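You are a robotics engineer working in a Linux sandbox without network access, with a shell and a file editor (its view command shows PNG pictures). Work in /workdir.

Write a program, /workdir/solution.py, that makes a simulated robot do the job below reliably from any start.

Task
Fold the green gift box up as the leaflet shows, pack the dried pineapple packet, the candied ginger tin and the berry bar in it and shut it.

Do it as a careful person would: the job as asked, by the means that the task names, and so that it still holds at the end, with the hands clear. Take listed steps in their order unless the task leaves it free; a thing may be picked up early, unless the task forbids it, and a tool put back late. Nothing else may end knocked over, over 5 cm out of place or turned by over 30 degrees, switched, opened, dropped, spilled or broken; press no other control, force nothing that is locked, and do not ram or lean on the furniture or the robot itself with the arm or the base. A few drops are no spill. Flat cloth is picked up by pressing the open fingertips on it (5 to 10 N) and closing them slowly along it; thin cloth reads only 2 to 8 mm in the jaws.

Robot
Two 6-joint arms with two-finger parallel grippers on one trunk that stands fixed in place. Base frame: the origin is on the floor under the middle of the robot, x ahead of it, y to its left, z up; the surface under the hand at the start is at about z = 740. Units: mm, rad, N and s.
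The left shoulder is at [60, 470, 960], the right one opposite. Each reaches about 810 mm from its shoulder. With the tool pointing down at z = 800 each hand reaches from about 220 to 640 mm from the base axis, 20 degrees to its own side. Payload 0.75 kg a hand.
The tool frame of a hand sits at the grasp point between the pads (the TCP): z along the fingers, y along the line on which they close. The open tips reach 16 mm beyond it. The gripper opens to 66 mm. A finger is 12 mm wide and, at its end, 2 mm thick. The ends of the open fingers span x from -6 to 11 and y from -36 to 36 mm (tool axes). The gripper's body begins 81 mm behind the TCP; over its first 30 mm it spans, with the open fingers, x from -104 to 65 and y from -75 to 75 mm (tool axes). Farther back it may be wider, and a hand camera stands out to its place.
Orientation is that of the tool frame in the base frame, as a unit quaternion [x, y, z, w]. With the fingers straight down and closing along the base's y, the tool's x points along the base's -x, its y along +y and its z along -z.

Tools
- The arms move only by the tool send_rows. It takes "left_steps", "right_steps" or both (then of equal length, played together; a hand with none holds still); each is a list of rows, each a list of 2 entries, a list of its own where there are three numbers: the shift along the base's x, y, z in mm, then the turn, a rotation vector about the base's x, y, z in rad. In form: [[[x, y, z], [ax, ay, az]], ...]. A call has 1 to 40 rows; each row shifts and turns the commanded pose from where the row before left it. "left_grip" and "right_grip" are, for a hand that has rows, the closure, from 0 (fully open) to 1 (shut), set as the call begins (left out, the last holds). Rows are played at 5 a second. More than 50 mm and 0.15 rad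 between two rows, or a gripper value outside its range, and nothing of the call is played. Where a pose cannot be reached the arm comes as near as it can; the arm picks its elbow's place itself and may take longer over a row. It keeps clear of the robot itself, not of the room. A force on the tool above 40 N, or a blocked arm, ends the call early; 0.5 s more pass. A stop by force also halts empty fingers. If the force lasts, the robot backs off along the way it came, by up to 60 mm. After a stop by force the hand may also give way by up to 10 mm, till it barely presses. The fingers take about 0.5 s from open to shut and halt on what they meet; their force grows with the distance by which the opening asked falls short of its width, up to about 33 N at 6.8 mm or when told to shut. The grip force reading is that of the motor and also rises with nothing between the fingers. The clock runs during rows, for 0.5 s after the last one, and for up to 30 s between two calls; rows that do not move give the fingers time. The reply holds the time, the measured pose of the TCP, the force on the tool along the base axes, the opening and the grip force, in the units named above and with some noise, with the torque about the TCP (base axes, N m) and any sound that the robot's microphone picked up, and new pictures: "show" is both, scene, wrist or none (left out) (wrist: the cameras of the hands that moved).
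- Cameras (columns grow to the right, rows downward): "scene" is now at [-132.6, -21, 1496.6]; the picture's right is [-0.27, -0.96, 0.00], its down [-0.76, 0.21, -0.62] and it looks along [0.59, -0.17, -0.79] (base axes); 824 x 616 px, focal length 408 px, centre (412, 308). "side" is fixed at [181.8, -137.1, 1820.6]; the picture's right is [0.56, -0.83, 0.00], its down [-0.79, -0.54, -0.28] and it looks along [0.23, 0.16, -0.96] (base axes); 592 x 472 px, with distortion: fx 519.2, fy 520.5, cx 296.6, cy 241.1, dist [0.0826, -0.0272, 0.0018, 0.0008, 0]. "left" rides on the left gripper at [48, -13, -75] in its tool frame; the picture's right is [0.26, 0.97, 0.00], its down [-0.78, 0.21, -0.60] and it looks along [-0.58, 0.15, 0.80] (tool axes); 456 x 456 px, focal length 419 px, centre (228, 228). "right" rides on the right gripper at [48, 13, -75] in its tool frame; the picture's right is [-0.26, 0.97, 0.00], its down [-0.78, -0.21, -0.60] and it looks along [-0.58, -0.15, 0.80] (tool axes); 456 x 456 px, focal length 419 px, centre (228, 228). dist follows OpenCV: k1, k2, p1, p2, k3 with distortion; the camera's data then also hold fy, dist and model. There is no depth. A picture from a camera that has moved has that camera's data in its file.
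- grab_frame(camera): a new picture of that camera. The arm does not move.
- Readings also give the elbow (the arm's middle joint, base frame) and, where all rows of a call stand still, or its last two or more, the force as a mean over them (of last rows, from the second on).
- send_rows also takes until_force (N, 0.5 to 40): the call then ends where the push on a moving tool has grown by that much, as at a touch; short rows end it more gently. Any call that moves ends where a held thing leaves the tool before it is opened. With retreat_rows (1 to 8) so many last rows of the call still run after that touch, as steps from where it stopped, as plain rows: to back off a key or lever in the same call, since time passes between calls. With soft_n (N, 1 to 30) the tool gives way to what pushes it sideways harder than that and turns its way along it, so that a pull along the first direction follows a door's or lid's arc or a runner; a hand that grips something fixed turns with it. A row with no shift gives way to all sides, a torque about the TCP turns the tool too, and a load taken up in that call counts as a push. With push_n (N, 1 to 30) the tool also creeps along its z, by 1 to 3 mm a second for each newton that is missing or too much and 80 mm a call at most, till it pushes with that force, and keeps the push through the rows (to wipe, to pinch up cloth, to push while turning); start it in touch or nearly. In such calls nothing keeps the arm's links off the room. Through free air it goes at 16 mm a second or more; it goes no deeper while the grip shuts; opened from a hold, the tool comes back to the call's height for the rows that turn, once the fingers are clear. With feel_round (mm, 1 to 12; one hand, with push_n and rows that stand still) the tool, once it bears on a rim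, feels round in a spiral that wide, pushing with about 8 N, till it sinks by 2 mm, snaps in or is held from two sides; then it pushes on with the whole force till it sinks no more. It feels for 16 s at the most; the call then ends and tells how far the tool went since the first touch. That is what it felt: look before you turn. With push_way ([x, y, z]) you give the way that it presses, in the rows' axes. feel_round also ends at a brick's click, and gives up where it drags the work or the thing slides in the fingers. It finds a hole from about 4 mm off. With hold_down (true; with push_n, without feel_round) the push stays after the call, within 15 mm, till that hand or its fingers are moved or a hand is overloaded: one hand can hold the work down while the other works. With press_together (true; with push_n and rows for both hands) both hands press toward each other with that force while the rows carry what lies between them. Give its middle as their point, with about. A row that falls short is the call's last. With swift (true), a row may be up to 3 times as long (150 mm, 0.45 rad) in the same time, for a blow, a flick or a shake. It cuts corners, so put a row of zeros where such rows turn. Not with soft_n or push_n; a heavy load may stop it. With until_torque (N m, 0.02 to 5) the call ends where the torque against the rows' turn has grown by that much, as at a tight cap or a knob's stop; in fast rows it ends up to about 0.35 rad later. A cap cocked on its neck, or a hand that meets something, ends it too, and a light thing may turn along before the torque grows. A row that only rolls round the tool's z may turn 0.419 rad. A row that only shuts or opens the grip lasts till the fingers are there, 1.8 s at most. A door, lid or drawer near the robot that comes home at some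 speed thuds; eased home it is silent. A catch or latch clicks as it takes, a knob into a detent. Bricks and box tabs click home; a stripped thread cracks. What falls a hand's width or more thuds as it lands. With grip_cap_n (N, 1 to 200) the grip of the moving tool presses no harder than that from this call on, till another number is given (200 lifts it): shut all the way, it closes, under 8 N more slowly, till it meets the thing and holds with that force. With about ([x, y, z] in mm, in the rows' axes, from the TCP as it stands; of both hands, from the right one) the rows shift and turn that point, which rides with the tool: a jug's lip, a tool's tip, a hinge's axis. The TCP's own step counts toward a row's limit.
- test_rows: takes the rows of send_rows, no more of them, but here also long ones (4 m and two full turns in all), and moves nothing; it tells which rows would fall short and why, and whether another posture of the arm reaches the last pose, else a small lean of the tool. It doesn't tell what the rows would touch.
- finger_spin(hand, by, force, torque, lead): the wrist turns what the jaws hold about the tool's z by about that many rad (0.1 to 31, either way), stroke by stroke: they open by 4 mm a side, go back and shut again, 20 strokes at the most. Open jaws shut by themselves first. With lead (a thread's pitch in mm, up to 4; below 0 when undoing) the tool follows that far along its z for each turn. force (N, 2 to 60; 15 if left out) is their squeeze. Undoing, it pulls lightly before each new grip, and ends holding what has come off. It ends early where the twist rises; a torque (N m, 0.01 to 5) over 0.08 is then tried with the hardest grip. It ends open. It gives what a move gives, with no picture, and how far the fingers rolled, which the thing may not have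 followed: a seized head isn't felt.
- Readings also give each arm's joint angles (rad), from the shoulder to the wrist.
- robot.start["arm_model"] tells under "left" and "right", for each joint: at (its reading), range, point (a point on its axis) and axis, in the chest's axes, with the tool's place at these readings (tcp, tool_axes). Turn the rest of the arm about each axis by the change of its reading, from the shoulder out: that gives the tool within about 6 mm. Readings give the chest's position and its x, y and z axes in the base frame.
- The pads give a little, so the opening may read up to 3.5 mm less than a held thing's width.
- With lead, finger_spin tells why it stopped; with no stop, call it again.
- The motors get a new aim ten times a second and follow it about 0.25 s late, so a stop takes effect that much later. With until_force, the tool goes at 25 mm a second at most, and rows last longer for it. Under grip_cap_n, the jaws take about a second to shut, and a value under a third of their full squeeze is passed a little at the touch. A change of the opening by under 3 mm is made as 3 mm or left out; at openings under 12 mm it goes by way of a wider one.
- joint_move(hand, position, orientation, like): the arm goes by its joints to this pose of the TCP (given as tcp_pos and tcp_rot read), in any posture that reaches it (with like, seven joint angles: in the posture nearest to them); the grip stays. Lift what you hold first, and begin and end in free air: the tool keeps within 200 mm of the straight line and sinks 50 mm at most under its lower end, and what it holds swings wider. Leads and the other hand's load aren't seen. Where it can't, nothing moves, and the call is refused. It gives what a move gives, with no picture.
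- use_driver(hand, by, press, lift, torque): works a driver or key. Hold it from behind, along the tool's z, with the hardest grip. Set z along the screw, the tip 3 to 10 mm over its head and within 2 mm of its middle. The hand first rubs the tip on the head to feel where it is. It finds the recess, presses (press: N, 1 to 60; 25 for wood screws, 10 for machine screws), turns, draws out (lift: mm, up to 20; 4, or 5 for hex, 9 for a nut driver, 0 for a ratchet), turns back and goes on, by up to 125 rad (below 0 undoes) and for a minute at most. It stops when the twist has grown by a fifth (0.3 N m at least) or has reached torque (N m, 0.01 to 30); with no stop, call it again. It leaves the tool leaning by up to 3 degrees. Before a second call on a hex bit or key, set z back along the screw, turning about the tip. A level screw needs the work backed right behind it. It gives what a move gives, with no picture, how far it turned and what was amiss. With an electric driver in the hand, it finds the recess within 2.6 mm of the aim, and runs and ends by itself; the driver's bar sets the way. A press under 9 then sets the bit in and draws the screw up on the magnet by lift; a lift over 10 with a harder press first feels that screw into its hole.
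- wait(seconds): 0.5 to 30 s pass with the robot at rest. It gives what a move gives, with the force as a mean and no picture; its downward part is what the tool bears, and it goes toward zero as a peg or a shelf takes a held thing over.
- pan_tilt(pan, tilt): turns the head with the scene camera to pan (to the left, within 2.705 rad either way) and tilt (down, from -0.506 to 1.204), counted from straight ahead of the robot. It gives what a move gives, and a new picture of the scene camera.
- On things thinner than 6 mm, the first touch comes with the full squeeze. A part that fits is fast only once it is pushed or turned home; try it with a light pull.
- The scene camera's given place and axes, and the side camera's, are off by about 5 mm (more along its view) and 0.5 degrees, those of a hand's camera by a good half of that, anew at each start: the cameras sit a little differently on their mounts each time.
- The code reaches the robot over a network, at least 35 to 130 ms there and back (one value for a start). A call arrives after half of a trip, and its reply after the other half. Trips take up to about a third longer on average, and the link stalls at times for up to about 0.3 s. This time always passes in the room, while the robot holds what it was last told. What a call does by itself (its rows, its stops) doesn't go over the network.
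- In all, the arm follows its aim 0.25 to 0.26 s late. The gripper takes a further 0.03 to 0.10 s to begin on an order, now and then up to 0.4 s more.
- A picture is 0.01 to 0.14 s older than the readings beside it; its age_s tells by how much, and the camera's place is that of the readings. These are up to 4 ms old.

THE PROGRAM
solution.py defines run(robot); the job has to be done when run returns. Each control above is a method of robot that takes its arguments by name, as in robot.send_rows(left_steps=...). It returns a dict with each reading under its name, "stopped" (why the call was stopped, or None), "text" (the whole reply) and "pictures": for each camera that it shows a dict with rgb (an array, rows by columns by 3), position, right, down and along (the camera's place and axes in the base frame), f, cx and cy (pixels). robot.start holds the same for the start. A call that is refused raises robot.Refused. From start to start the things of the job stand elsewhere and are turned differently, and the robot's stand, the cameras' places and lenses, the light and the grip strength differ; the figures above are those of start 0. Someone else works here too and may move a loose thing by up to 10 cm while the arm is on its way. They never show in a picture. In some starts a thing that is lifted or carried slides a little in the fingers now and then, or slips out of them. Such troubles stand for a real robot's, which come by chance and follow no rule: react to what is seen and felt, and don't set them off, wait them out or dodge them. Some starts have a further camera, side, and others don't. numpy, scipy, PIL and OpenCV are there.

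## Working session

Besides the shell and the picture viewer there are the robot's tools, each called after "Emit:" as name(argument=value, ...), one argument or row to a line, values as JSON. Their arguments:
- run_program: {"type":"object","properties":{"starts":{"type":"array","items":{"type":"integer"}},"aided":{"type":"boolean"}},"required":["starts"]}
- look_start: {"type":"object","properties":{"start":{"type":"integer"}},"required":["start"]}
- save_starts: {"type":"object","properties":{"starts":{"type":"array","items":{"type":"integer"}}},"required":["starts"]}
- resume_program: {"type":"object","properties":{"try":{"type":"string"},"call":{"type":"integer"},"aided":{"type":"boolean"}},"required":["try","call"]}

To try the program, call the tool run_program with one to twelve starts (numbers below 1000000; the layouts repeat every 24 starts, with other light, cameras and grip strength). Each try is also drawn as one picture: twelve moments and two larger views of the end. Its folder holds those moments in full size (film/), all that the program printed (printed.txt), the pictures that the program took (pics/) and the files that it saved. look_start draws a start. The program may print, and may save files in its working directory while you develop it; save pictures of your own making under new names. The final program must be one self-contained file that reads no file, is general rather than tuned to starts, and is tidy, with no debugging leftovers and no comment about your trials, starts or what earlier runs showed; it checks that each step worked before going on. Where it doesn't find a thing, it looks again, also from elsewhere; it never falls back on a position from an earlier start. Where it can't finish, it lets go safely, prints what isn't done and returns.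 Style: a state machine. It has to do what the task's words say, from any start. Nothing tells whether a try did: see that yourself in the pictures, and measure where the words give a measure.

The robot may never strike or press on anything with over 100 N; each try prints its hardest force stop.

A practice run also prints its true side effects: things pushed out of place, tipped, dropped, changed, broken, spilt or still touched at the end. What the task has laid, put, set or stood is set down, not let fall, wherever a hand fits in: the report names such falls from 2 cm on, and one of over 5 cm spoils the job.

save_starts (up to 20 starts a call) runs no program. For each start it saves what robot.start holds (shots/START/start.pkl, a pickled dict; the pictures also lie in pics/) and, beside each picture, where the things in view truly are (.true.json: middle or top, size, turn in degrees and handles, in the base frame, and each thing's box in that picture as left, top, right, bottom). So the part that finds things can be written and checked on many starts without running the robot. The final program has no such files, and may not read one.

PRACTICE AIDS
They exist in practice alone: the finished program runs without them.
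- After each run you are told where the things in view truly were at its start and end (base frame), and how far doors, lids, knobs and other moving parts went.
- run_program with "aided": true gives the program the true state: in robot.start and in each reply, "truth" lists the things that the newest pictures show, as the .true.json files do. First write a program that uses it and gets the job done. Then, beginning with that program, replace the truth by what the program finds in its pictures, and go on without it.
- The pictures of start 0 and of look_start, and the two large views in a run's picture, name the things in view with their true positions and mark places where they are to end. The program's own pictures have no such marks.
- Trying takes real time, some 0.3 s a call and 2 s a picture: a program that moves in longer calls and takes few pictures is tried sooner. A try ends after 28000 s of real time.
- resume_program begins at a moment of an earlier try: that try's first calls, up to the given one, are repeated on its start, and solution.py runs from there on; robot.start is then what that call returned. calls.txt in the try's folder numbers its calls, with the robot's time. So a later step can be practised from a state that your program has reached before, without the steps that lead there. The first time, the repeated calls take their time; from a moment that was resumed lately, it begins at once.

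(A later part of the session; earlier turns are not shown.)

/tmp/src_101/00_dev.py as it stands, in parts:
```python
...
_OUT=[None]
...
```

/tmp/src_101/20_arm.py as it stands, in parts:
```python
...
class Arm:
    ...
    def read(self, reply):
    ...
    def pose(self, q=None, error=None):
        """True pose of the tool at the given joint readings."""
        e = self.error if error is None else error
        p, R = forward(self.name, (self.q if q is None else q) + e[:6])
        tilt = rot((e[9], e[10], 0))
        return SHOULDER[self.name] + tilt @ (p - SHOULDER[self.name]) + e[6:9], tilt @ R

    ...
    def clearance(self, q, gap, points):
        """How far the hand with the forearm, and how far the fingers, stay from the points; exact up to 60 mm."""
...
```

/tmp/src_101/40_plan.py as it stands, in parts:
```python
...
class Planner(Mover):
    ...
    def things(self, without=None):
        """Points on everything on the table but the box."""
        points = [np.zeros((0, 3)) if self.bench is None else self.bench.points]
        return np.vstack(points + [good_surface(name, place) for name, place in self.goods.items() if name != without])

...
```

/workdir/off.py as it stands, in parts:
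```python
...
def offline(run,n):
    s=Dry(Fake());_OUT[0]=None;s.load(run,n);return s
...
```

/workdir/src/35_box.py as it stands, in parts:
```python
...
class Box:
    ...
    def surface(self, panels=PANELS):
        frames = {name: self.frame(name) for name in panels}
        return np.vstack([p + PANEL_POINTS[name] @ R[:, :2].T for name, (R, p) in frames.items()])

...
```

```bash
cd /workdir; grep -n "^41[5-9]\|^42[0-3]" runs/102_start5038/detail.txt | cut -c1-150; sed -n '415,421p' runs/102_start5038/calls.txt | cut -c1-80; cat > solution.py <<'E'
import cv2, numpy as np
def run(robot):
    robot.pan_tilt(pan=0.45,tilt=0.95)
    for c in ('scene','side','left','right'):
        try:
            p=robot.grab_frame(camera=c)['pictures'][c]
            if c=='scene':
                A=np.column_stack([p['right'],p['down'],p['along']]);l=(np.array([375,230,800])-p['position'])@A;u,v=np.int32(l[:2]/l[2]*p['f']+(p['cx'],p['cy']))
                im=cv2.resize(p['rgb'][v-80:v+70,u-90:u+90,::-1],None,fx=4,fy=4,interpolation=cv2.INTER_CUBIC)
            else: im=p['rgb'][...,::-1]
            cv2.imwrite('near_%s.png'%c,cv2.convertScaleAbs(im,alpha=1.6))
        except Exception as e: print(c,e)
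E
```

```text
313:415 ['hold_wall', 'take', 'settle'] r [82.6 -0.  31.8] is [84.3 -0.3 30. ] gap 24.1 F [ 2. -0.  0.] ~376,-22,741/-91/0 F=92 B=90 Lid=-77 lFE=88 lB
314:416 ['hold_wall', 'take', 'grip'] r [82.6 -0.  31.8] is [83.1  0.2 30.6] gap 5.4 F [ 3. -2.  0.] ~376,-23,741/-91/0 F=91 B=90 Lid=-77 lFE=88 lBE=8
315:417 ['sides', 'fold_side', 'hold_wall'] r [82.6 -0.  31.8] is [83.   0.2 30.2] gap 5.4 F [-0.  1.  7.] ~376,-23,741/-91/0 F=91 B=90 Lid=-77 lFE=88
316:418 ['roll_wall', 'reach', 'travel'] l [-195.9   -0.    27.2] is [-190.4    7.5   38.7] gap 0.0 F [-1. -1. 21.] ~376,-23,741/-92/0 F=91 rFE=90 rBE
317:419 ['sides', 'fold_side', 'roll_wall'] l [-85.2   0.   77.7] is [-83.2  -2.3  78.7] gap 0.0 F [-4. -3.  0.] ~378,-25,742/-92/0 F=91 lFE=89 lBE=89
318:420 ['sides', 'fold_side', 'roll_wall'] l [-75.    0.5  49.2] is [-75.   -2.6  46.5] gap 32.0 F [-0. -1.  2.] ~379,-25,741/-92/0 F=91 lFE=89 lBE=8
319:421 ['sides', 'fold_side', 'roll_wall'] l [-71.9   0.7  26.9] is [-72.4  -2.8  23.6] gap 32.0 F [-2. -2.  2.] ~379,-25,741/-92/0 F=91 lFE=89 lBE=8
320:422 ['sides', 'fold_side', 'leave'] r [82.6 -0.  31.8] is [83.1  2.4 30.7] gap 5.4 F [-1.  1. -3.] ~380,-23,742/-92/1 F=91 lFE=89 lBE=89 lO=89 lT=
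321:423 ['fold_side', 'leave', 'grip'] r [82.6 -0.  31.8] is [82.4  2.6 32.1] gap 22.4 F [-2.  1. -1.] ~379,-23,741/-92/0 F=91 lFE=89 lBE=89 lO=89 lT=
415 1108.8 s send_rows
416 1110.4 s send_rows
417 1111.4 s send_rows
418 1118.4 s send_rows
419 1121.4 s send_rows
420 1123.4 s send_rows
421 1125.4 s send_rows
```

Emit:
resume_program(
  try="102_start5038",
  call=418,
  aided=true,
)

```text
start 5038: the program ran to its end; ended at 1120 s after 5 calls; force stops 0; side effects: giftbox right side is still touched; giftbox right inner is still touched; garden float is still touched; picture: runs/103_start5038/film.png
truly, at the start (base frame, mm): green gift box middle [460.0, -218.0, 741.0], turned -178.0 degrees; dried pineapple packet middle [384.0, -49.0, 753.0], turned -11.0 degrees; green gift box inside top [461.0, -222.0, 742.0], turned -178.0 degrees; candied ginger tin middle [518.0, 110.0, 753.0], turned -97.0 degrees; berry bar middle [612.0, 120.0, 750.0], turned -179.0 degrees; filler cap middle [380.0, 190.0, 749.0], turned -90.0 degrees; green gift box right outer wall middle [350.0, -222.0, 741.0], turned to -0.0 degrees (shut 90.0, open 0.0); green gift box right wall top middle [322.0, -223.0, 741.0], turned to -0.0 degrees (shut 90.0, open 0.0); green gift box right front ear middle [353.0, -148.0, 741.0], turned to -0.0 degrees (shut 90.0, open 0.0); green gift box right inner wall middle [296.0, -224.0, 741.0], turned to -0.0 degrees (shut 90.0, open 0.0); chard marker middle [465.0, 225.0, 775.0], turned -90.0 degrees; green gift box right back ear middle [358.0, -296.0, 741.0], turned to 0.0 degrees (shut 90.0, open 0.0); green gift box front wall middle [458.0, -143.0, 741.0], turned to 0.0 degrees (shut 90.0, open 0.0); level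 float middle [375.0, 265.0, 781.0], turned -90.0 degrees; green gift box back wall middle [463.0, -294.0, 741.0], turned to -0.0 degrees (shut 90.0, open 0.0); kale marker middle [515.0, 225.0, 775.0], turned -90.0 degrees
truly, at the end (base frame, mm): green gift box middle [376.0, -23.0, 741.0], turned -92.0 degrees; dried pineapple packet middle [351.0, 303.0, 753.0], turned 91.0 degrees; green gift box inside top [380.0, -23.0, 742.0], turned -92.0 degrees; candied ginger tin middle [518.0, 110.0, 753.0], turned -97.0 degrees; berry bar middle [612.0, 120.0, 750.0], turned -179.0 degrees; green gift box right wall top middle [374.0, -107.0, 791.0], turned to 91.2 degrees (shut 90.0, open 0.0); green gift box right inner wall middle [374.0, -105.0, 767.0], turned to 89.4 degrees (shut 90.0, open 0.0); green gift box right outer wall middle [374.0, -109.0, 766.0], turned to 89.5 degrees (shut 90.0, open 0.0); green gift box left inner wall middle [381.0, 135.0, 773.0], turned to 0.4 degrees (shut 90.0, open 0.0); filler cap middle [381.0, 195.0, 749.0], turned -86.0 degrees; green gift box left wall top middle [380.0, 111.0, 762.0], turned to -0.2 degrees (shut 90.0, open 0.0); chard marker middle [465.0, 225.0, 775.0], turned -90.0 degrees; level float middle [377.0, 264.0, 781.0], turned -90.0 degrees; green gift box front wall middle [326.0, -22.0, 766.0], turned to 91.2 degrees (shut 90.0, open 0.0); green gift box left outer wall middle [379.0, 86.0, 751.0], turned to 24.0 degrees (shut 90.0, open 0.0); green gift box back wall middle [427.0, -25.0, 766.0], turned to 90.1 degrees (shut 90.0, open 0.0)
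truly, parts that move: green gift box right outer wall turns from 90 (shut) to 0 (open) degrees: -0 at the start, -1.6 to 90.1 on the way, 89.5 at the end; green gift box right wall top turns from 90 (shut) to 0 (open) degrees: -0 at the start, -0.6 to 101.9 on the way, 91.2 at the end; green gift box right front ear turns from 90 (shut) to 0 (open) degrees: -0 at the start, -25.3 to 151.6 on the way, 89.5 at the end; green gift box right inner wall turns from 90 (shut) to 0 (open) degrees: -0 at the start, -0 to 96.5 on the way, 89.4 at the end; green gift box right back ear turns from 90 (shut) to 0 (open) degrees: 0 at the start, -18.2 to 151.6 on the way, 89.4 at the end; green gift box front wall turns from 90 (shut) to 0 (open) degrees: 0 at the start, 0 to 151.8 on the way, 91.2 at the end; green gift box back wall turns from 90 (shut) to 0 (open) degrees: -0 at the start, -3.2 to 145.6 on the way, 90.1 at the end; green gift box right lid wing turns from 90 (shut) to 0 (open) degrees: 0 at the start, 0 to 107.3 on the way, 55.2 at the end
```

```bash
cd /workdir; g(){ grep "^$2" runs/102_start$1/detail.txt | cut -d'~' -f1 | cut -c1-150 | sed "s/^/$1 /"; }; g 3037 '1\(49\|50\) '; g 5030 '16[679] '; g 5032 '\(195\|198\|218\|431\|432\) '; g 5035 '\(138\|141\|161\) '; g 5037 '15[679] '; g 3071 '4\(19\|20\) '; g 3018 '418 '
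cat > /tmp/t2.py <<'E'
exec(open('/workdir/off.py').read())
for run,n,step in (('3037',144,'raise_wing'),('5037',150,'raise_wing'),('5032',213,'raise_back'),('5035',133,'crease_front')):
    ns=sorted(int(f.split('_')[-1][:-4]) for f in glob.glob('/workdir/runs/102_start%s/state_*'%run));n=max(k for k in ns if k<=n+3)
    s=offline('102_start'+run,n);worst=[(99,)]
    play=s.play
    def spy(goals,gaps=None,*a,**k):
        th=s.things()
        for h,g in goals.items():
            A=s.arms[h]
            for q in g:
                c=A.clearance(q,A.gap,th)[0]
                if c<worst[0][0]:
                    d=cKDTree(A.surface(q)).query(th)[0];p,R=A.pose(q);worst[0]=(round(c,1),h,th[d.argmin()],'tool',((th[d.argmin()]-p)@R).round())
        return play(goals,gaps,*a,**k)
    s.play=spy;_OUT[0]=open('/dev/null','w');getattr(s,step)();print(run,n,step,worst[0],'box',s.box.place[:2])
    print('   ',[(k,t['centre'],t.get('size')) for k,t in s.robot.true.items() if 'centre' in t and np.hypot(*(np.array(t['centre'][:2])-worst[0][2][:2]))<150 and 'gift' not in k])
E
python3 /tmp/t2.py
```

```text
3037 149 ['sweep', 'reach', 'travel'] r [115.2 159.9  18.5] is [113.1 159.8  19.4] gap 0.0 F [ 1. -4.  1.] 
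3037 150 ['front_and_back', 'raise_wing', 'sweep'] r [ 67.3 159.9  30.9] is [ 55.2 154.3  33.6] gap 0.0 F [ 2. -5.  1.] 
5030 166 ['sweep', 'reach', 'travel'] r [113.5 160.   18.3] is [112.4 159.7  15.3] gap 0.0 F [ 1. -3.  0.] 
5030 167 ['front_and_back', 'raise_wing', 'sweep'] r [ 67.3 160.   29. ] is [ 54.2 154.   28.6] gap 0.0 F [ 2. -3.  1.] 
5030 169 ['front_and_back', 'raise_wing', 'sweep'] r [115.5 160.   21.4] is [115.  159.4  18.4] gap 0.0 F [-2.  5. -2.] 
5032 195 ['crease_front', 'take', 'slide'] r [ 86.1 138.   11.5] is [ 87.9 138.1  10.6] gap 23.5 F [ 2. -3.  2.] 
5032 198 ['front_and_back', 'crease_front', 'follow'] r [ 86.1  66.5 147.6] is [ 85.5  68.  147.6] gap 0.7 F [-2.  5. -3.] 
5032 218 ['raise_back', 'take', 'slide'] r [ 86.1 138.   11.4] is [ 87.2 138.1  10.7] gap 23.5 F [ 1. -3.  1.] 
5032 431 ['roll_wall', 'reach', 'travel'] l [-196.1   -0.    26.7] is [-197.3    0.    26.2] gap 0.0 F [1. 0. 1.] 
5032 432 ['sides', 'fold_side', 'roll_wall'] l [-85.2  -0.   77.7] is [-83.7  -2.1  78.9] gap 0.0 F [-3. -3.  1.] 
5035 138 ['crease_front', 'take', 'slide'] r [ 85.4 138.   11.9] is [ 86.  135.2  10.4] gap 24.6 F [ 2. -4.  2.] 
5035 141 ['front_and_back', 'crease_front', 'follow'] r [ 85.4  66.6 147.9] is [ 83.6  68.5 146.8] gap 0.6 F [-2.  4. -4.] 
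5035 161 ['raise_back', 'take', 'slide'] r [ 85.4 137.9  11.8] is [ 85.9 136.5  10.8] gap 24.0 F [ 3. -5.  1.] 
5037 156 ['sweep', 'reach', 'travel'] r [115.  159.9  17.7] is [114.2 158.4  17.3] gap 0.0 F [ 2. -4.  2.] 
5037 157 ['front_and_back', 'raise_wing', 'sweep'] r [ 67.3 159.9  30. ] is [ 57.1 152.7  30.6] gap 0.0 F [ 3. -4.  1.] 
5037 159 ['front_and_back', 'raise_wing', 'sweep'] r [115.5 159.9  22.3] is [115.1 159.3  22.7] gap 0.0 F [-1.  4. -3.] 
3071 419 ['roll_wall', 'reach', 'travel'] l [-196.9   -0.    25.2] is [-194.2    3.4   37.2] gap 0.0 F [0. 1. 2.] 
3071 420 ['sides', 'fold_side', 'roll_wall'] l [-85.2  -0.   77.8] is [-79.8   2.9  88.8] gap 0.0 F [-3. -3.  1.] 
3018 418 ['roll_wall', 'reach', 'travel'] l [-196.3   -0.    26.4] is [-191.7    8.    39. ] gap 0.0 F [-1.  1.  1.] 
3037 145 raise_wing (np.float64(1.6), 'right', array([ 662., -264.,  830.]), 'tool', array([-104.,  -23.,  -79.])) box [394.91 -81.27]
    []
5037 152 raise_wing (np.float64(0.4), 'right', array([ 632., -270.,  830.]), 'tool', array([-85., -24., -81.])) box [391.74 -76.81]
    [('leaflet', [759.0, -310.0, 873.0], [420.0, 193.0, 265.0])]
5032 212 raise_back (np.float64(0.0), 'right', array([ 644., -234.,  822.]), 'tool', array([-108.,   -5.,  -82.])) box [395.01 -80.11]
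    []
5035 132 crease_front (np.float64(1.7), 'right', array([ 632., -246.,  830.]), 'tool', array([-106.,  -22.,  -84.])) box [377.16 -86.2 ]
    [('leaflet', [759.0, -310.0, 873.0], [420.0, 193.0, 265.0])]
```

```bash
cd /workdir && ls && wc -l src/*.py && cat src/47_fold.py
```

```text
__pycache__
dbg.py
det.sh
dev
dry.py
dryall.sh
drymap.py
ds.py
ed.py
ends.py
ev.py
f.sh
fin.py
fuzz.py
last.sh
lay.py
layouts.pkl
lib.py
log.sh
mk.sh
mont.py
moved.py
mp.py
off.py
old_exp
pics
runs
shots
show.py
solution.py
src
src_old
start0
sum.py
t6.py
t7.py
t8.py
unused.py
v
     7 src/00_dev.py
    79 src/10_geom.py
   328 src/20_arm.py
   279 src/30_flat.py
   162 src/32_things.py
   120 src/35_box.py
   221 src/37_fit.py
   139 src/40_plan.py
   179 src/42_look.py
   143 src/43_touch.py
   196 src/44_goods.py
   113 src/46_align.py
   269 src/47_fold.py
   112 src/48_pack.py
   110 src/49_lid.py
   192 src/50_job.py
   120 src/90_exp.py
  2769 total


# ---------------------------------------------------------------- folding the tray

WING = "right wing"
WING_PINCH = (114, 138, (-1, 0), 23, 1)


class Folder(Aligner):
    """The steps that turn the flat blank into an open tray."""

    def hold_lid(self, shapes, hands):
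        self.hold_down(LEFT, [(-45, 150), (-55, 125), (-60, 80)], 14, shapes, hands)

    def scoop_wing(self, push=8.0, gap=30):
        """Lift the lid's wing off the table: one finger presses against its edge and takes it up by friction."""
        box, R = self.box.bent({WING: 0}), self.box.tool(0, 86, 90)
        inward = box.way(-1, 0)
        beside = R[:, 1] * np.sign(R[:, 1] @ inward) * gap / 2
        edge = box.point(119.2, 160, 0, WING)
        tip = np.r_[(edge + beside)[:2], TABLE + tip_drop(R, gap)]
        start = tip - 5 * inward
        self.hold_lid([self.box], self.swept(RIGHT, [(start, R), (start + box.way(-40, 0, 45), R)], gap))
        self.reach(RIGHT, start + 22 * UP, R, gap)
        self.slide(RIGHT, start + 3 * UP)
        self.settle(RIGHT, 1.5)
        self.stroke(RIGHT, [(start, R, -UP * force) for force in (0, 2, 4)])
        tip[2] = self.arms[RIGHT].tip()[2]
        self.stroke(RIGHT, [(tip, R, inward * push * t - (4 + 3 * t) * UP) for t in np.linspace(0, 1, 5)], rest=2)
        steps = [(tip, R, inward * push - force * UP) for force in (5, 3, 1.5)]
        for angle in range(0, 58, 3):
            shape = box.bent({WING: angle})
            load = inward * np.interp(angle, (21, 57), (push, 3)) + min(angle / 15, 1) * shape.way(0, 0, 1, WING)
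            steps.append((shape.point(119.2, 160, 0, WING) + tip - edge, R, load))
        self.stroke(RIGHT, steps)
        self.stroke(RIGHT, unloaded([(steps[-1][0] + 5 * UP, R), (steps[-1][0] + 22 * UP - 15 * inward, R)]))
        self.lift_off(LEFT)
        self.box = box.bent({WING: 30})

    def sweep(self, panel, x, y, R, face, upto, hold, gap=0):
        """Fold a flap that already stands off the table, pushing its free edge (x, y) with the side of the fingers.

        At the angle face the flap lies along that side; from there on the fingertips push behind it."""
        def pose(angle, off=0.0):
            flap = self.box.bent({panel: max(angle, face)})
            edge = self.box.bent({panel: angle}).point(x, y, 0, panel)
            tip = edge - flap.way(*(12 * vec(*PANELS[panel][2])), 2.5 + off, panel)
            return np.r_[tip[:2], max(tip[2], TABLE + 3.5 + tip_drop(R, gap))], R

        def push(angle):
            return np.interp(angle, (upto - 20, upto), (2, 4)) * self.box.bent({panel: max(angle, face - 30)}).way(0, 0, 1, panel)

        first = self.box.angles[panel]
        angles = np.linspace(first, upto, 2 + int(abs(upto - first) / 9))
        hold(self.box.bending({panel: upto}), self.swept(RIGHT, [pose(angle) for angle in angles], gap))
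        self.reach(RIGHT, *pose(first, 7), gap)
        self.stroke(RIGHT, [(*pose(first), ZERO)] + [(*pose(angle), push(angle)) for angle in angles])
        self.dwell()
        self.stroke(RIGHT, unloaded([pose(angle, 3) for angle in np.linspace(upto, upto / 2, 7)[1:]] + [pose(upto / 2, 14)]))
        self.lift_off(LEFT)
        self.box = self.box.bent({panel: 0.57 * upto})

    def raise_wing(self):
        self.sweep(WING, 119.2, 160, self.box.tool(0, 60, 90), 84, 112, self.hold_lid)

    def crease_front(self):
        """Hold the front wall down and lift all the rest by the wing, so that the wall stands off the table afterwards."""
        start = self.box.bent({"front": 0}, "front")
        up = start.bending({"front": 56, "lid": -39}, step=4)
        self.hold_down(LEFT, [(-25, -66), (-50, -66), (-50, -74)], 15, up,
                       self.swept(RIGHT, [shape.pinch(WING, *WING_PINCH) for shape in up], 10))
        self.take(RIGHT, self.box.pinch(WING, *WING_PINCH), 36)
        self.follow(RIGHT, WING, WING_PINCH, up, 1.5 * UP)
        self.dwell(3)
        self.lift_off(LEFT, 12)
        self.slide(LEFT, self.now(LEFT)[0] + start.way(-20, -50, 50))
        self.follow(RIGHT, WING, WING_PINCH, up[-1].bending({"front": 0, "lid": 0, "back": 21}, step=4))
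        self.leave(RIGHT, 40)
        self.box = self.box.bent({"front": 30, "back": 0})

    def raise_back(self):
        """Fold the back wall in by the wing; the lid bends back and stays level, out of the way.

        The jaws can start the lid's crease only through a nearly flat wing, so they turn it flat on the way."""
        keys = (35, -4, 50), (70, -8, 15), (100, -50, 15), (122, -97, 35), (157, -146, 50)
        up = self.box.bending(*[{"back": back, "lid": lid, WING: wing} for back, lid, wing in keys
                                if back > self.box.angles["back"] and lid < self.box.angles["lid"]])
        down = up[-1].bending({"back": 110, "lid": -103}, {"back": 92, "lid": -86, WING: 108}, step=9)
        self.hold_down(LEFT, [(-25, -10), (-50, -20), (-65, -25)], 14, up,
                       self.swept(RIGHT, [shape.pinch(WING, *WING_PINCH) for shape in up], 10))
        self.take(RIGHT, self.box.pinch(WING, *WING_PINCH), 36)
        self.stroke(RIGHT, [(*shape.pinch(WING, *WING_PINCH), np.interp(shape.angles["back"], (0, 150), (1, 3))
                             * shape.way(0, 0, 1, "back")) for shape in up[1:]])
        self.dwell(12)
        self.follow(RIGHT, WING, WING_PINCH, down)
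        self.leave(RIGHT, 40)
        self.lift_off(LEFT)
        self.box = self.box.bent({"back": 73, "lid": -78, WING: 58})

    def raise_front(self):
        """Fold the front wall in with both open fingers, the hand leaning toward the robot as far as there is room."""
        arm, behind = self.arms[RIGHT], self.box.point(0, -101, -12, "front")
        for elevation in (72, 76, 80, 88):
            q = arm.solve(*at_tip(behind, self.box.tool(-90, elevation)))
            if q is not None and arm.headroom(q) > 12:
                break
        self.sweep("front", 0, -101, self.box.tool(-90, elevation), 162 - elevation, 155, lambda shapes, hands:
                   self.hold_down(LEFT, [(-55, 24), (-75, 24), (-110, 20), (-160, 20)], 13, shapes, hands), 62)

    def shift_by_front(self):
        """Slide the box by its front wall to where both hands can work on its sides."""
        shapes = self.box.sliding(self.stage("walls"))
        pinch = self.best_pinch(RIGHT, "front", [(x, -101, (a, 1), 16, flip) for x in (35, 55) for a in (0, -0.25)
                                                 for flip in (1, -1)], shapes)
        self.take(RIGHT, self.box.pinch("front", *pinch), 28)
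        self.follow(RIGHT, "front", pinch, shapes)
        self.settle(RIGHT)
        self.leave(RIGHT)

    def fold_ear(self, name, wall):
        """Pinch an ear from above and twist it round its crease, well past square."""
        panel, g, end = f"{name} {wall} ear", SIGN[name], 1 if wall == "back" else -1
        upright = self.box.bent({wall: 90})
        inward = upright.bending({panel: 152})
        back = inward[-1].bending({panel: 94}, step=9)
        pinch = self.best_pinch(name, panel, [(118 * g, 90 * end, (-a * g, -end), 12, flip)
                                              for a in (0.17, 0.05, 0.3) for flip in (1, -1)], [self.box] + inward + back)
        self.hold_down(OTHER[name], [(-160 * g, 0), (-115 * g, 0)], 10, [self.box],
                       self.swept(name, [shape.pinch(panel, *pinch) for shape in inward], 24))
        self.take(name, self.box.pinch(panel, *pinch), 28)
        angle = self.box.angles[wall]
        self.follow(name, panel, pinch, inward, -UP)
        self.dwell()
        self.follow(name, panel, pinch, back, -UP)
        self.leave(name)
        self.lift_off(OTHER[name])
        self.box = self.box.bent({wall: angle, panel: 90})

    def crease_side(self, name):
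        """Roll the box over on its side wall, so that the wall stands off the table afterwards."""
        g, outer = SIGN[name], name + " outer"
        up = self.box.bent({outer: 0}, outer).bending({outer: 50}, step=6)
        down = up[::-1] + up[0].bending({"front": 93}, step=2)
        pinch = self.best_pinch(name, "front", [(x * g, -101, (a * g, 1), 20, flip) for x in (35, 50) for a in (0.27, 0.1)
                                                for flip in (1, -1)], up + down)
        self.take(name, self.box.pinch("front", *pinch), 32)
        self.follow(name, "front", pinch, up, -2 * UP)
        self.dwell(3)
        self.follow(name, "front", pinch, down, -2 * UP)
        self.leave(name)
        self.box = self.box.bent({outer: 24})

    def astride(self, name, x, z, lean, gap):
        """Pose of jaws across a side wall, the inner finger's end at (x, z), the hand leaning outward."""
        g = SIGN[name]
        R = rot(self.box.way(1, 0) * np.interp(lean, (7, 25), (20, 4)) * DEG) @ self.box.tool(90 - 90 * g, 90 - lean, 90 * g)
        return self.box.point(g * x, 0, z) + R[:, 1] * np.sign(R[:, 1] @ self.box.way(g, 0)) * gap / 2, R

    def roll_wall(self, name):
        """Push a side wall up and roll its inner wall over the ears, ending astride of both."""
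        g, outer, top, inner = SIGN[name], name + " outer", name + " top", name + " inner"
        first, rolled = self.box.angles[outer], self.box.angles[top] + self.box.angles[inner] > 45
        gap = 44 if rolled else 32

        def behind(angle, off=0):
            """A flat wall is pushed by the inner finger at its far end; a rolled one by the outer finger, lower down."""
            if rolled:
                lean = np.interp(angle, (50, 90), (45, 25))
                x, z = vec(87.5 + off, 0) + rz(angle * DEG)[:2, 0] * 38 + gap * vec(-np.cos(lean * DEG), np.sin(lean * DEG))
                return self.astride(name, x, z, lean, gap)
            z = max(10, 104 * np.sin(angle * DEG) - np.interp(angle, (20, 90), (18, 27)))
            return self.astride(name, 85.2 + 104 * np.cos(angle * DEG) + off, z, np.interp(angle, (20, 90), (32, 25)), 0)

        self.reach(name, *behind(first, 32 if rolled else 17), gap * rolled)
        self.stroke(name, unloaded([behind(first, 8)])
                    + [(*behind(angle), self.box.way(-1.5 * g, 0)) for angle in np.linspace(first, 90, 10)])
        if not rolled:
            steps = []
            for shape in self.box.bent({outer: 90, top: 0, inner: 0}).bending({top: 45, inner: 45}, step=8)[1:]:
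                x, _, z = self.box.local(shape.point(g * 162, 0, -1, inner))
                steps.append((*self.astride(name, abs(x), z, 25, gap), 3 * shape.way(0, 0, 1, inner)))
            self.stroke(name, steps, gap)
        self.stroke(name, [(*self.astride(name, 91 - gap - 3 * t, 52 - 24 * t, 25 - 18 * t, gap), -3 * UP)
                           for t in np.linspace(0, 1, 6)])
        self.box = self.box.bent({outer: 90, top: 100, inner: 36})

    def squeeze_wall(self, name, lean):
        """Narrow the jaws on a rolled wall by steps, the outer finger staying where it is. The tabs snap along the floor."""
        for gap, z, own_lean in ((33, 24, 3), (25, 22, 0), (18, 20, lean), (12, 20, lean), (8, 21, lean), (8, 22, 0)):
            for _ in range(3):
                with contextlib.suppress(Stopped):
                    self.stroke(name, [(*self.astride(name, 86.5 - gap, z, own_lean, gap), -2 * UP)], gap, rest=2)
                    break

    def lock_wall(self, name, clicks):
        """Wipe the inner wall down between the jaws, harder each time, until its tabs add to the clicks heard so far."""
        for squeeze, push in ((12, 15), (17, 20), (22, 25)):
            self.grip(name, 0, rest=6, grip_cap_n=squeeze)
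            self.stroke(name, [(*self.astride(name, 79.5, z, 0, 7), -push * share * UP)
                               for z, share in ((22, 0.4), (21, 0.85), (18, 1), (15, 1), (13, 1))], rest=3)
            self.stroke(name, unloaded([(self.arms[name].tip(), self.now(name)[1])]))
            if self.clicks > clicks:
                return
            self.grip(name, 13, grip_cap_n=200)
            self.stroke(name, unloaded([self.astride(name, 74.5, z, 0, 13) for z in (18, 25)]))

    def fold_side(self, name):
        """Fold a side wall over its ears until it hangs inside; the other hand steadies the box."""
        other, g, clicks = OTHER[name], SIGN[name], self.clicks
        first, ear = self.box.angles[other + " outer"] < 60, other + " back ear"

        def lean_back(*angles):
            self.follow(other, ear, pinch, [self.box.bent({"back": angle, ear: 90}) for angle in angles], -4 * UP)

        if first:
            pinch = self.best_pinch(other, ear, [(-108 * g, 96, (slant * g, -1), 16, -g) for slant in (-0.15, 0, 0.12, 0.25, 0.35)],
                                    [self.box.bent({"back": angle}) for angle in (self.box.angles["back"], 91)])
            self.take(other, self.box.pinch(ear, *pinch), 28)
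            lean_back(81, 86, 86)
            self.roll_wall(name)
            lean_back(90.5, 90.5)
        else:
            self.hold_wall(other, 20, 0)
            self.roll_wall(name)
            self.leave(other, 50)
            self.park(other)
        self.squeeze_wall(name, 0 if first else -6)
        self.lock_wall(name, clicks)
        self.leave(name, 55, 24 if self.clicks > clicks else OPEN)
        if first:
            self.leave(other, 50)
        self.box = self.box.bent({name + " top": 88, name + " inner": 92})

    def press_side(self, name):
        """Press on a folded side wall until its tabs click into the floor."""
        g = SIGN[name]
        R = rot(self.box.way(1, 0) * 10 * DEG) @ self.box.tool(90 - 90 * g, 90, 0)
        tip = self.box.point(g * 82, 0, 51.5)
        self.reach(name, tip + 15 * UP, R, 0)
        self.confirm_box()
        self.settle(name)
        self.stroke(name, [(tip, R, -UP * force) for force in (0, 4, 8, 12, 14)], rest=3)
        self.lift_off(name)

    def on_wall(self, box, name, lean, y, z=31):
        g = SIGN[name]
        return box.point(g * 82.6, y, z), rot(box.way(1, 0) * lean * DEG) @ box.tool(90 - 90 * g, 90, 90 * g)

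    def hold_wall(self, name, *pinch):
        """Pinch a finished side wall from above, the hand leaning toward the robot."""
        pose = self.on_wall(self.box, name, *pinch)
        self.take(name, pose, 38, 6.5)
        self.stroke(name, [(*pose, -4 * UP)])

    def shift_by_wall(self, stage):
        """Slide the finished tray by a side wall to the place for a stage."""
        shapes = self.box.sliding(self.stage(stage))
        card = self.box.surface(("front", "lid", "tuck", "left wing", "right wing"))
        for part in (shapes, shapes[:1 + len(shapes) // 2], shapes[:4]):
            for name, pinch in itertools.product((RIGHT, LEFT), ((15, -5), (0, -5), (30, -5), (-15, -5), (45, -12, 39))):
                poses = [self.on_wall(shape, name, *pinch) for shape in part]
                goals = self.joints(name, [backed(poses[0], 38)] + poses + [backed(poses[-1], 45)])
                if goals and min(min(self.arms[name].clearance(q, 24, card)) for q in goals[:2]) > 4:
                    self.hold_wall(name, *pinch)
                    self.stroke(name, unloaded(poses))
                    self.box = part[-1]
                    self.settle(name)
                    return self.leave(name, 45)
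        raise Failed("the box is out of reach")
```

```bash
cd /workdir && cat src/10_geom.py src/20_arm.py
```

```text
import collections
import contextlib
import functools
import itertools

import numpy as np
import cv2
from scipy.ndimage import map_coordinates
from scipy.optimize import least_squares
from scipy.spatial import ConvexHull, cKDTree
from scipy.spatial.distance import cdist
from scipy.spatial.transform import Rotation

DEG = np.pi / 180
TABLE = 740.0
HANDS = LEFT, RIGHT = "left", "right"
OTHER = {LEFT: RIGHT, RIGHT: LEFT}
SIGN = {LEFT: -1, RIGHT: 1}  # of the box's x on that side
UP = np.array([0.0, 0.0, 1.0])
ZERO = np.zeros(3)
DOWN = np.diag([-1.0, 1.0, -1.0])


class Failed(Exception):
    """A step of the job that cannot be completed."""


class Stopped(Failed):
    """A move that ended early."""


class HemmedIn(Failed):
    """A hand that finds no free way."""


# ---------------------------------------------------------------- geometry

def vec(*values):
    return np.array(values, float)


def unit(v):
    v = np.asarray(v, float)
    return v / np.linalg.norm(v)


def rot(v):
    return cv2.Rodrigues(np.asarray(v, float))[0]


def rotvec(R):
    return Rotation.from_matrix(R).as_rotvec()


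def rx(a):
    c, s = np.cos(a), np.sin(a)
    return np.array([[1, 0, 0], [0, c, -s], [0, s, c]])


def ry(a):
    c, s = np.cos(a), np.sin(a)
    return np.array([[c, 0, s], [0, 1, 0], [-s, 0, c]])


def rz(a):
    c, s = np.cos(a), np.sin(a)
    return np.array([[c, -s, 0], [s, c, 0], [0, 0, 1]])


def wrap(a):
    return (a + np.pi) % (2 * np.pi) - np.pi


def tool_frame(along, closing):
    """Tool axes with the fingers along one direction and the jaws closing near another."""
    z = unit(along)
    y = unit(np.asarray(closing, float) - z * np.dot(closing, z))
    return np.column_stack([np.cross(y, z), y, z])


# ---------------------------------------------------------------- the arms

SHOULDER = {"left": vec(60, 470, 960), "right": vec(60, -470, 960)}
JOINT_LOW = vec(-3.05, -1.81, 0.035, -3.05, -1.83, -3.05)
JOINT_HIGH = vec(3.05, 1.221, 3.10, 3.05, 2.199, 3.05)
UPPER_ARM, FOREARM, HAND_LENGTH = vec(59.55, 0, 300), 300.0, 199.7
JOINT_STIFFNESS = vec(65, 300, 200, 17, 100, 10) * 1000  # N mm / rad
TIP = vec(2.8, 0, 16.2)  # middle of the finger ends in the tool frame
OPEN = 66.0


def forward(hand, q, joints=False):
    """Nominal tool pose; with joints, also a point on each joint axis and the axes."""
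    R0 = rz(q[0])
    R1 = R0 @ ry(q[1])
    R2 = R1 @ ry(q[2])
    R3 = R2 @ rz(q[3])
    R = R3 @ ry(q[4]) @ rz(q[5])
    shoulder = SHOULDER[hand]
    elbow = shoulder + R1 @ UPPER_ARM
    wrist = elbow + FOREARM * R2[:, 2]
    p = wrist + HAND_LENGTH * R[:, 2]
    if not joints:
        return p, R
    return (p, R, np.array([shoulder, shoulder, elbow, elbow, wrist, wrist]),
            np.array([[0, 0, 1], R0[:, 1], R0[:, 1], R2[:, 2], R3[:, 1], R[:, 2]]))


def inverse(hand, p, R):
    """Nominal joint angles with the elbow up, or None beyond the arm's reach."""
    w = p - HAND_LENGTH * R[:, 2] - SHOULDER[hand]
    upper, crank = np.linalg.norm(UPPER_ARM), np.arctan2(UPPER_ARM[0], UPPER_ARM[2])
    c = (w @ w - upper ** 2 - FOREARM ** 2) / (2 * upper * FOREARM)
    if abs(c) > 1:
        return None
    bend = np.arccos(c)
    q0 = np.arctan2(w[1], w[0])
    q1 = np.arctan2(np.hypot(w[0], w[1]), w[2]) - np.arctan2(FOREARM * np.sin(bend), upper + FOREARM * c) - crank
    M = (rz(q0) @ ry(q1 + bend + crank)).T @ R
    return vec(q0, q1, bend + crank, np.arctan2(M[1, 2], M[0, 2]),
               np.arccos(np.clip(M[2, 2], -1, 1)), np.arctan2(M[2, 1], -M[2, 0]))


def jacobian(hand, q):
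    p, _, points, axes = forward(hand, q, True)
    return np.cross(axes, p - points).T


def finger_corners(gap, side):
    """Corners of one wedge-shaped finger in the tool frame."""
    corners = [(x, y, 16.3) for x in (-2.2, 7.9) for y in (0.1, 1.75)]
    corners += [(x, y, -40) for x in (-20.7, 19.1) for y in (5.2, 26.8)]
    return (np.array(corners) + (0, gap / 2, 0)) * (1, side, 1)


def block_surface(low, high, step=10.0):
    """Points all over the faces of a block."""
    axes = [np.linspace(a, b, 2 + int((b - a) / step)) for a, b in zip(low, high)]
    grid = np.stack(np.meshgrid(*axes), -1).reshape(-1, 3)
    return grid[((grid == low) | (grid == high)).any(1)]


# The hand as blocks in the tool frame: rail, motor, long bracket, camera. A finger is a wedge.
HAND_BLOCKS = np.array([[(-35, -75, -111), (25, 75, -81)], [(-28, -32, -215), (28, 32, -111)],
                        [(-104, -23, -128), (-35, 23, -81)], [(25, -30, -111), (65, 30, -78)]], float)
HAND_SURFACE = np.vstack([block_surface(*block) for block in HAND_BLOCKS])
FINGER_SURFACE = np.vstack([finger_corners(0, 1)[:4] * (1 - t) + finger_corners(0, 1)[4:] * t
                            for t in np.linspace(0, 1.7, 18)])
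FINGER_FACES = np.unique(ConvexHull(FINGER_SURFACE).equations.round(3), axis=0)
FOREARM_RADIUS = 33.0


def at_tip(tip, R):
    """The tool pose that has the finger ends at this point."""
    return tip - R @ TIP, R


def tip_drop(R, gap):
    """How far the lowest corner of the fingers lies under the middle of their ends."""
    corners = np.vstack([finger_corners(gap, side)[:4] for side in (1, -1)]) - TIP
    return -(corners @ R[2]).min()


def picture_pose(picture):
    axes = np.column_stack([picture["right"], picture["down"], picture["along"]])
    return np.array(picture["position"], float), Rotation.from_matrix(axes).as_matrix()


class Arm:
    """One arm: its calibration, its latest reading and the slack of its joints."""

    # joint zeros (rad), base shift (mm), base tilt (rad), camera shift (mm), camera turn (rad)
    ERROR_SIZE = np.r_[vec(2, 1, 1, 4, 1.5, 2) * DEG, 9, 9, 1.5, 0.4 * DEG, 0.4 * DEG, 3, 3, 3, [0.8 * DEG] * 3]

    def __init__(self, name, start):
        self.name = name
        self.side = 1 if name == "left" else -1
        self.error = np.zeros(17)
        self.read(start)
        p, R = forward(name, self.q)
        c, C = picture_pose(start["pictures"][name])
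        self.camera_at, self.camera_axes = R.T @ (c - p), R.T @ C
        self.command = self.q.copy()   # joint angles of the commanded pose
        self.goal = self.q.copy()      # where that command is meant to bring the joints
        self.load = np.zeros(3)        # the force with which the fingertips are meant to push there
        self.strained = self.q.copy()  # the goal plus the give of the joints under that force
        self.way = np.ones(6)          # the way each joint last turned
        self.trim = np.zeros(6)
        self.carried = None            # points on what the jaws hold, in the tool frame

    def read(self, reply):
        p = np.array(reply[self.name + "_tcp_pos"], float)
        q = inverse(self.name, p, Rotation.from_quat(reply[self.name + "_tcp_rot"]).as_matrix())
        if q is None:
            flip = np.where([1, 0, 0, 1, 0, 1], -self.side, 1)
            q = np.array(reply[self.name + "_joint angles"])[[0, 1, 3, 4, 5, 6]] * flip
        self.q = q
        self.gap = reply[self.name + "_finger_gap"]
        self.force = np.array(reply[self.name + "_ft_force"], float)

    def pose(self, q=None, error=None):
        """True pose of the tool at the given joint readings."""
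        e = self.error if error is None else error
        p, R = forward(self.name, (self.q if q is None else q) + e[:6])
        tilt = rot((e[9], e[10], 0))
        return SHOULDER[self.name] + tilt @ (p - SHOULDER[self.name]) + e[6:9], tilt @ R

    def tip(self, q=None):
        p, R = self.pose(q)
        return p + R @ TIP

    def camera_in_tool(self, error=None):
        e = self.error if error is None else error
        return self.camera_at + e[11:14], self.camera_axes @ rot(e[14:17])

    def camera(self, picture, error=None):
        """True pose of the hand camera when it took the picture."""
        c, C = picture_pose(picture)
        R = C @ self.camera_axes.T
        q = inverse(self.name, c - R @ self.camera_at, R)
        p, R = self.pose(q, error)
        at, axes = self.camera_in_tool(error)
        return p + R @ at, R @ axes

    def solve(self, p, R, margin=0.045):
        """Joint readings at which the tool truly has this pose, or None."""
        e = self.error
        tilt = rot((e[9], e[10], 0))
        q = inverse(self.name, SHOULDER[self.name] + tilt.T @ (p - e[6:9] - SHOULDER[self.name]), tilt.T @ R)
        if q is None:
            return None
        q = q - e[:6]
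        upper = JOINT_HIGH - margin * vec(1, 0.2, 1, 1, 1, 1)
        if np.any(q < JOINT_LOW + margin) or np.any(q > upper) or q[2] < 0.5 or q[4] < 0.2:
            return None
        return q

    def forearm(self, q):
        _, _, points, _ = forward(self.name, q, True)
        return points[2] + self.error[6:9], points[4] + self.error[6:9]

    def surface(self, q=None, gap=None):
        """Points on the hand and forearm at q, or else at the goal."""
        q = self.goal if q is None else q
        p, R = self.pose(q)
        finger = FINGER_SURFACE + (0, (self.gap if gap is None else gap) / 2, 0)
        elbow, wrist = self.forearm(q)
        across = tool_frame(wrist - elbow, (0.1, 0.1, 1))
        ring = FOREARM_RADIUS * np.array([across @ rz(a)[:, 0] for a in np.arange(12) * np.pi / 6])
        return np.vstack([np.vstack([HAND_SURFACE, finger, finger * (1, -1, 1)]) @ R.T + p]
                         + [elbow + (wrist - elbow) * t + ring for t in np.linspace(0, 1.1, 18)])

    def clearance(self, q, gap, points):
        """How far the hand with the forearm, and how far the fingers, stay from the points; exact up to 60 mm."""
        p, R = self.pose(q)
        local = (points - p) @ R
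        local = np.vstack([local[(abs(local - (-20, 0, -100)) < (145, 135, 175)).all(1)], (0, 0, 77)])
        body = np.maximum(np.maximum(HAND_BLOCKS[:, None, 0] - local, local - HAND_BLOCKS[:, None, 1]), 0)
        elbow, wrist = self.forearm(q)
        high = np.vstack([points[points[:, 2] > min(elbow[2], wrist[2]) - FOREARM_RADIUS - 60], (0, 0, 0)])
        along = np.clip((high - elbow) @ (wrist - elbow) / FOREARM ** 2, 0, 1)
        forearm = np.linalg.norm(high - elbow - np.outer(along, wrist - elbow), axis=1).min() - FOREARM_RADIUS
        local[:, 1] = abs(local[:, 1]) - gap / 2
        return (min(np.sqrt((body ** 2).sum(2).min()), forearm),
                (local @ FINGER_FACES[:, :3].T + FINGER_FACES[:, 3]).max(1).min())

    def headroom(self, q):
        """How far the hand's body stays from the table and from the robot's own platform."""
        p, R = self.pose(q)
        body = HAND_SURFACE @ R.T + p
        nominal = np.vstack([body, p + R @ TIP]) - self.error[6:9]
        beside = np.maximum(nominal[:, 0] - 165, nominal[:, 2] - 842) - 22 * np.r_[HAND_SURFACE[:, 0] < -60, 0]
        return min(body[:, 2].min() - TABLE, beside.min())

    def pushing(self, q, force):
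        """Joint goal with which the fingertips, held at q, push with this force."""
        _, R, points, axes = forward(self.name, q, True)
        return q + np.cross(axes, points[4] + R @ (TIP + (0, 0, HAND_LENGTH)) - points) @ force / JOINT_STIFFNESS

    def slack(self, q):
        """Middle and half width of the band of commands that leave the joints at q."""
        _, R, points, axes = forward(self.name, q, True)
        masses = ((0.8, 0.3 * points[1] + 0.7 * points[2]), (0.73, 0.4 * points[2] + 0.6 * points[4]),
                  (0.77, points[4] + 108 * R[:, 2] - 17 * R[:, 0]))
        shoulder, elbow = (abs(sum(m * np.cross(at - points[j], (0, 0, -0.00981)) @ axes[j]
                                   for m, at in masses[j - 1:])) for j in (1, 2))
        return (vec(0, -0.145 * shoulder, -0.14 * elbow, 0, 0, 0) * DEG,
                vec(0.08, 0.103 * shoulder, 0.11 * elbow, 0.14, 0.16, 0.12) * DEG)

    def aim(self, q, load=(0, 0, 0)):
        """The command that takes the joints from the last goal on to q, pushing with the load."""
        self.load = np.array(load, float)
        strained = self.pushing(q, self.load)
        moving = abs(strained - self.strained) > 0.02 * DEG
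        self.way = np.where(moving, np.sign(strained - self.strained), self.way)
        self.goal, self.strained = q, np.where(moving, strained, self.strained)
        middle, half = self.slack(q)
        return strained + middle + self.trim + self.way * half

    def forget(self):
        """After a stop the command is the measured pose, as near as the last reading tells it."""
        self.command, self.goal, self.strained = self.q.copy(), self.q.copy(), self.q.copy()
        self.load = np.zeros(3)


class Mover:
    """Moves both arms along true poses and keeps their readings."""

    def __init__(self, robot):
        self.robot = robot
        self.arms = {name: Arm(name, robot.start) for name in HANDS}
        self.reply = robot.start
        self.clicks = 0

    def note(self, reply):
        self.reply = reply
        self.clicks += "click" in reply["text"]
        for arm in self.arms.values():
            arm.read(reply)
        return reply

    def synchronise(self, name):
        """Give the arm an absolute command that keeps it where it is, so that rows start from a known one."""
        arm = self.arms[name]
        arm.forget()
        command = arm.aim(arm.q.copy())
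        p, R = forward(name, command)
        try:
            self.note(self.robot.joint_move(hand=name, position=p.tolist(),
                                            orientation=Rotation.from_matrix(R).as_quat().tolist()))
            arm.command = command
        except self.robot.Refused:
            pass

    def line(self, name, poses, step=25.0, turn=0.1):
        """Joint goals along straight lines through the poses."""
        arm = self.arms[name]
        p0, R0 = arm.pose(arm.goal)
        goals = []
        for p, R in poses:
            w = rotvec(R @ R0.T)
            n = int(np.ceil(max(np.linalg.norm(p - p0) / step, np.linalg.norm(w) / turn, 1e-6)))
            goals += [arm.solve(p0 + (p - p0) * t, rot(w * t) @ R0) for t in np.arange(1, n + 1) / n]
            p0, R0 = p, R
        if any(q is None for q in goals) or abs(np.diff([arm.goal] + goals, axis=0)).max() > 1:
            raise Failed(f"the {name} arm cannot follow a way to {np.round(poses[-1][0])}")
        return goals

    def play(self, goals, gaps=None, rest=1, loads=None, **options):
        """Run lists of joint goals, one per hand, side by side; loads lists the push at each goal."""
        count = max(len(g) for g in goals.values())
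        commands = {}
        for name, own in goals.items():
            arm = self.arms[name]
            pushes = (loads or {}).get(name, [arm.load] * len(own))
            commands[name] = [arm.command] + [arm.aim(q, push) for q, push in zip(own, pushes)]
            commands[name] += [commands[name][-1]] * (count - len(own))
        self.send(commands, gaps, rest, **options)

    def send(self, commands, gaps=None, rest=1, pace=48.0, **options):
        """Turn lists of joint commands into rows no longer than pace, and send them."""
        rows = {name: [] for name in commands}
        poses = {name: [forward(name, q) for q in own] for name, own in commands.items()}
        for k in range(1, len(next(iter(poses.values())))):
            moves = {name: (own[k][0] - own[k - 1][0], rotvec(own[k][1] @ own[k - 1][1].T))
                     for name, own in poses.items()}
            n = 1 + int(max(max(np.linalg.norm(d) / pace, np.linalg.norm(w) / 0.145) for d, w in moves.values()))
            for name, (d, w) in moves.items():
                rows[name] += [[(d / n).tolist(), (w / n).tolist()]] * n
        for name in rows:
            rows[name] += [[[0, 0, 0], [0, 0, 0]]] * rest
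            self.arms[name].command = commands[name][-1]
        for first in range(0, len(next(iter(rows.values()))), 40):
            call = {name + "_steps": own[first:first + 40] for name, own in rows.items()}
            for name, gap in (gaps or {}).items():
                call[name + "_grip"] = float(np.clip(1 - gap / OPEN, 0, 1))
            try:
                reply = self.note(self.robot.send_rows(**call, **options))
                reason = reply["stopped"] or "out of reach" * ("out of reach" in reply["text"])
            except self.robot.Refused as refusal:
                reason = f"refused, {refusal}"
            if reason:
                for name in HANDS:
                    self.synchronise(name)
                raise Stopped(f"a move fell short: {reason}")

    def go(self, name, *poses, gap=None, step=25.0, turn=0.1, **options):
        self.play({name: self.line(name, poses, step, turn)}, None if gap is None else {name: gap}, **options)

    def grip(self, name, gap, rest=4, **options):
        self.send({name: [self.arms[name].command]}, {name: gap}, rest, **options)

    def settle(self, name, tolerance=1.0):
        """In free air, trim the command until the fingertips truly are at the goal. A stretched arm is left be."""
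        arm = self.arms[name]
        for allowed in tolerance * vec(1, 1.3, 1.7) + np.interp(arm.goal[2], (0.6, 0.9), (2, 0)):
            distance = np.linalg.norm(arm.tip() - arm.tip(arm.goal))
            if distance < allowed:
                break
            if distance > 12 and np.linalg.norm(arm.force) > 16:
                raise Failed(f"the {name} hand has met something")
            miss = arm.goal - arm.q
            miss[abs(miss) * np.maximum(np.linalg.norm(jacobian(name, arm.q), axis=0), 60) < 0.3] = 0
            way = np.where(miss == 0, arm.way, np.sign(miss))
            arm.trim += miss * np.where(way == arm.way, 0.9, 0.5)
            arm.way = way
            self.send({name: [arm.command, arm.aim(arm.goal)]}, rest=2)
```

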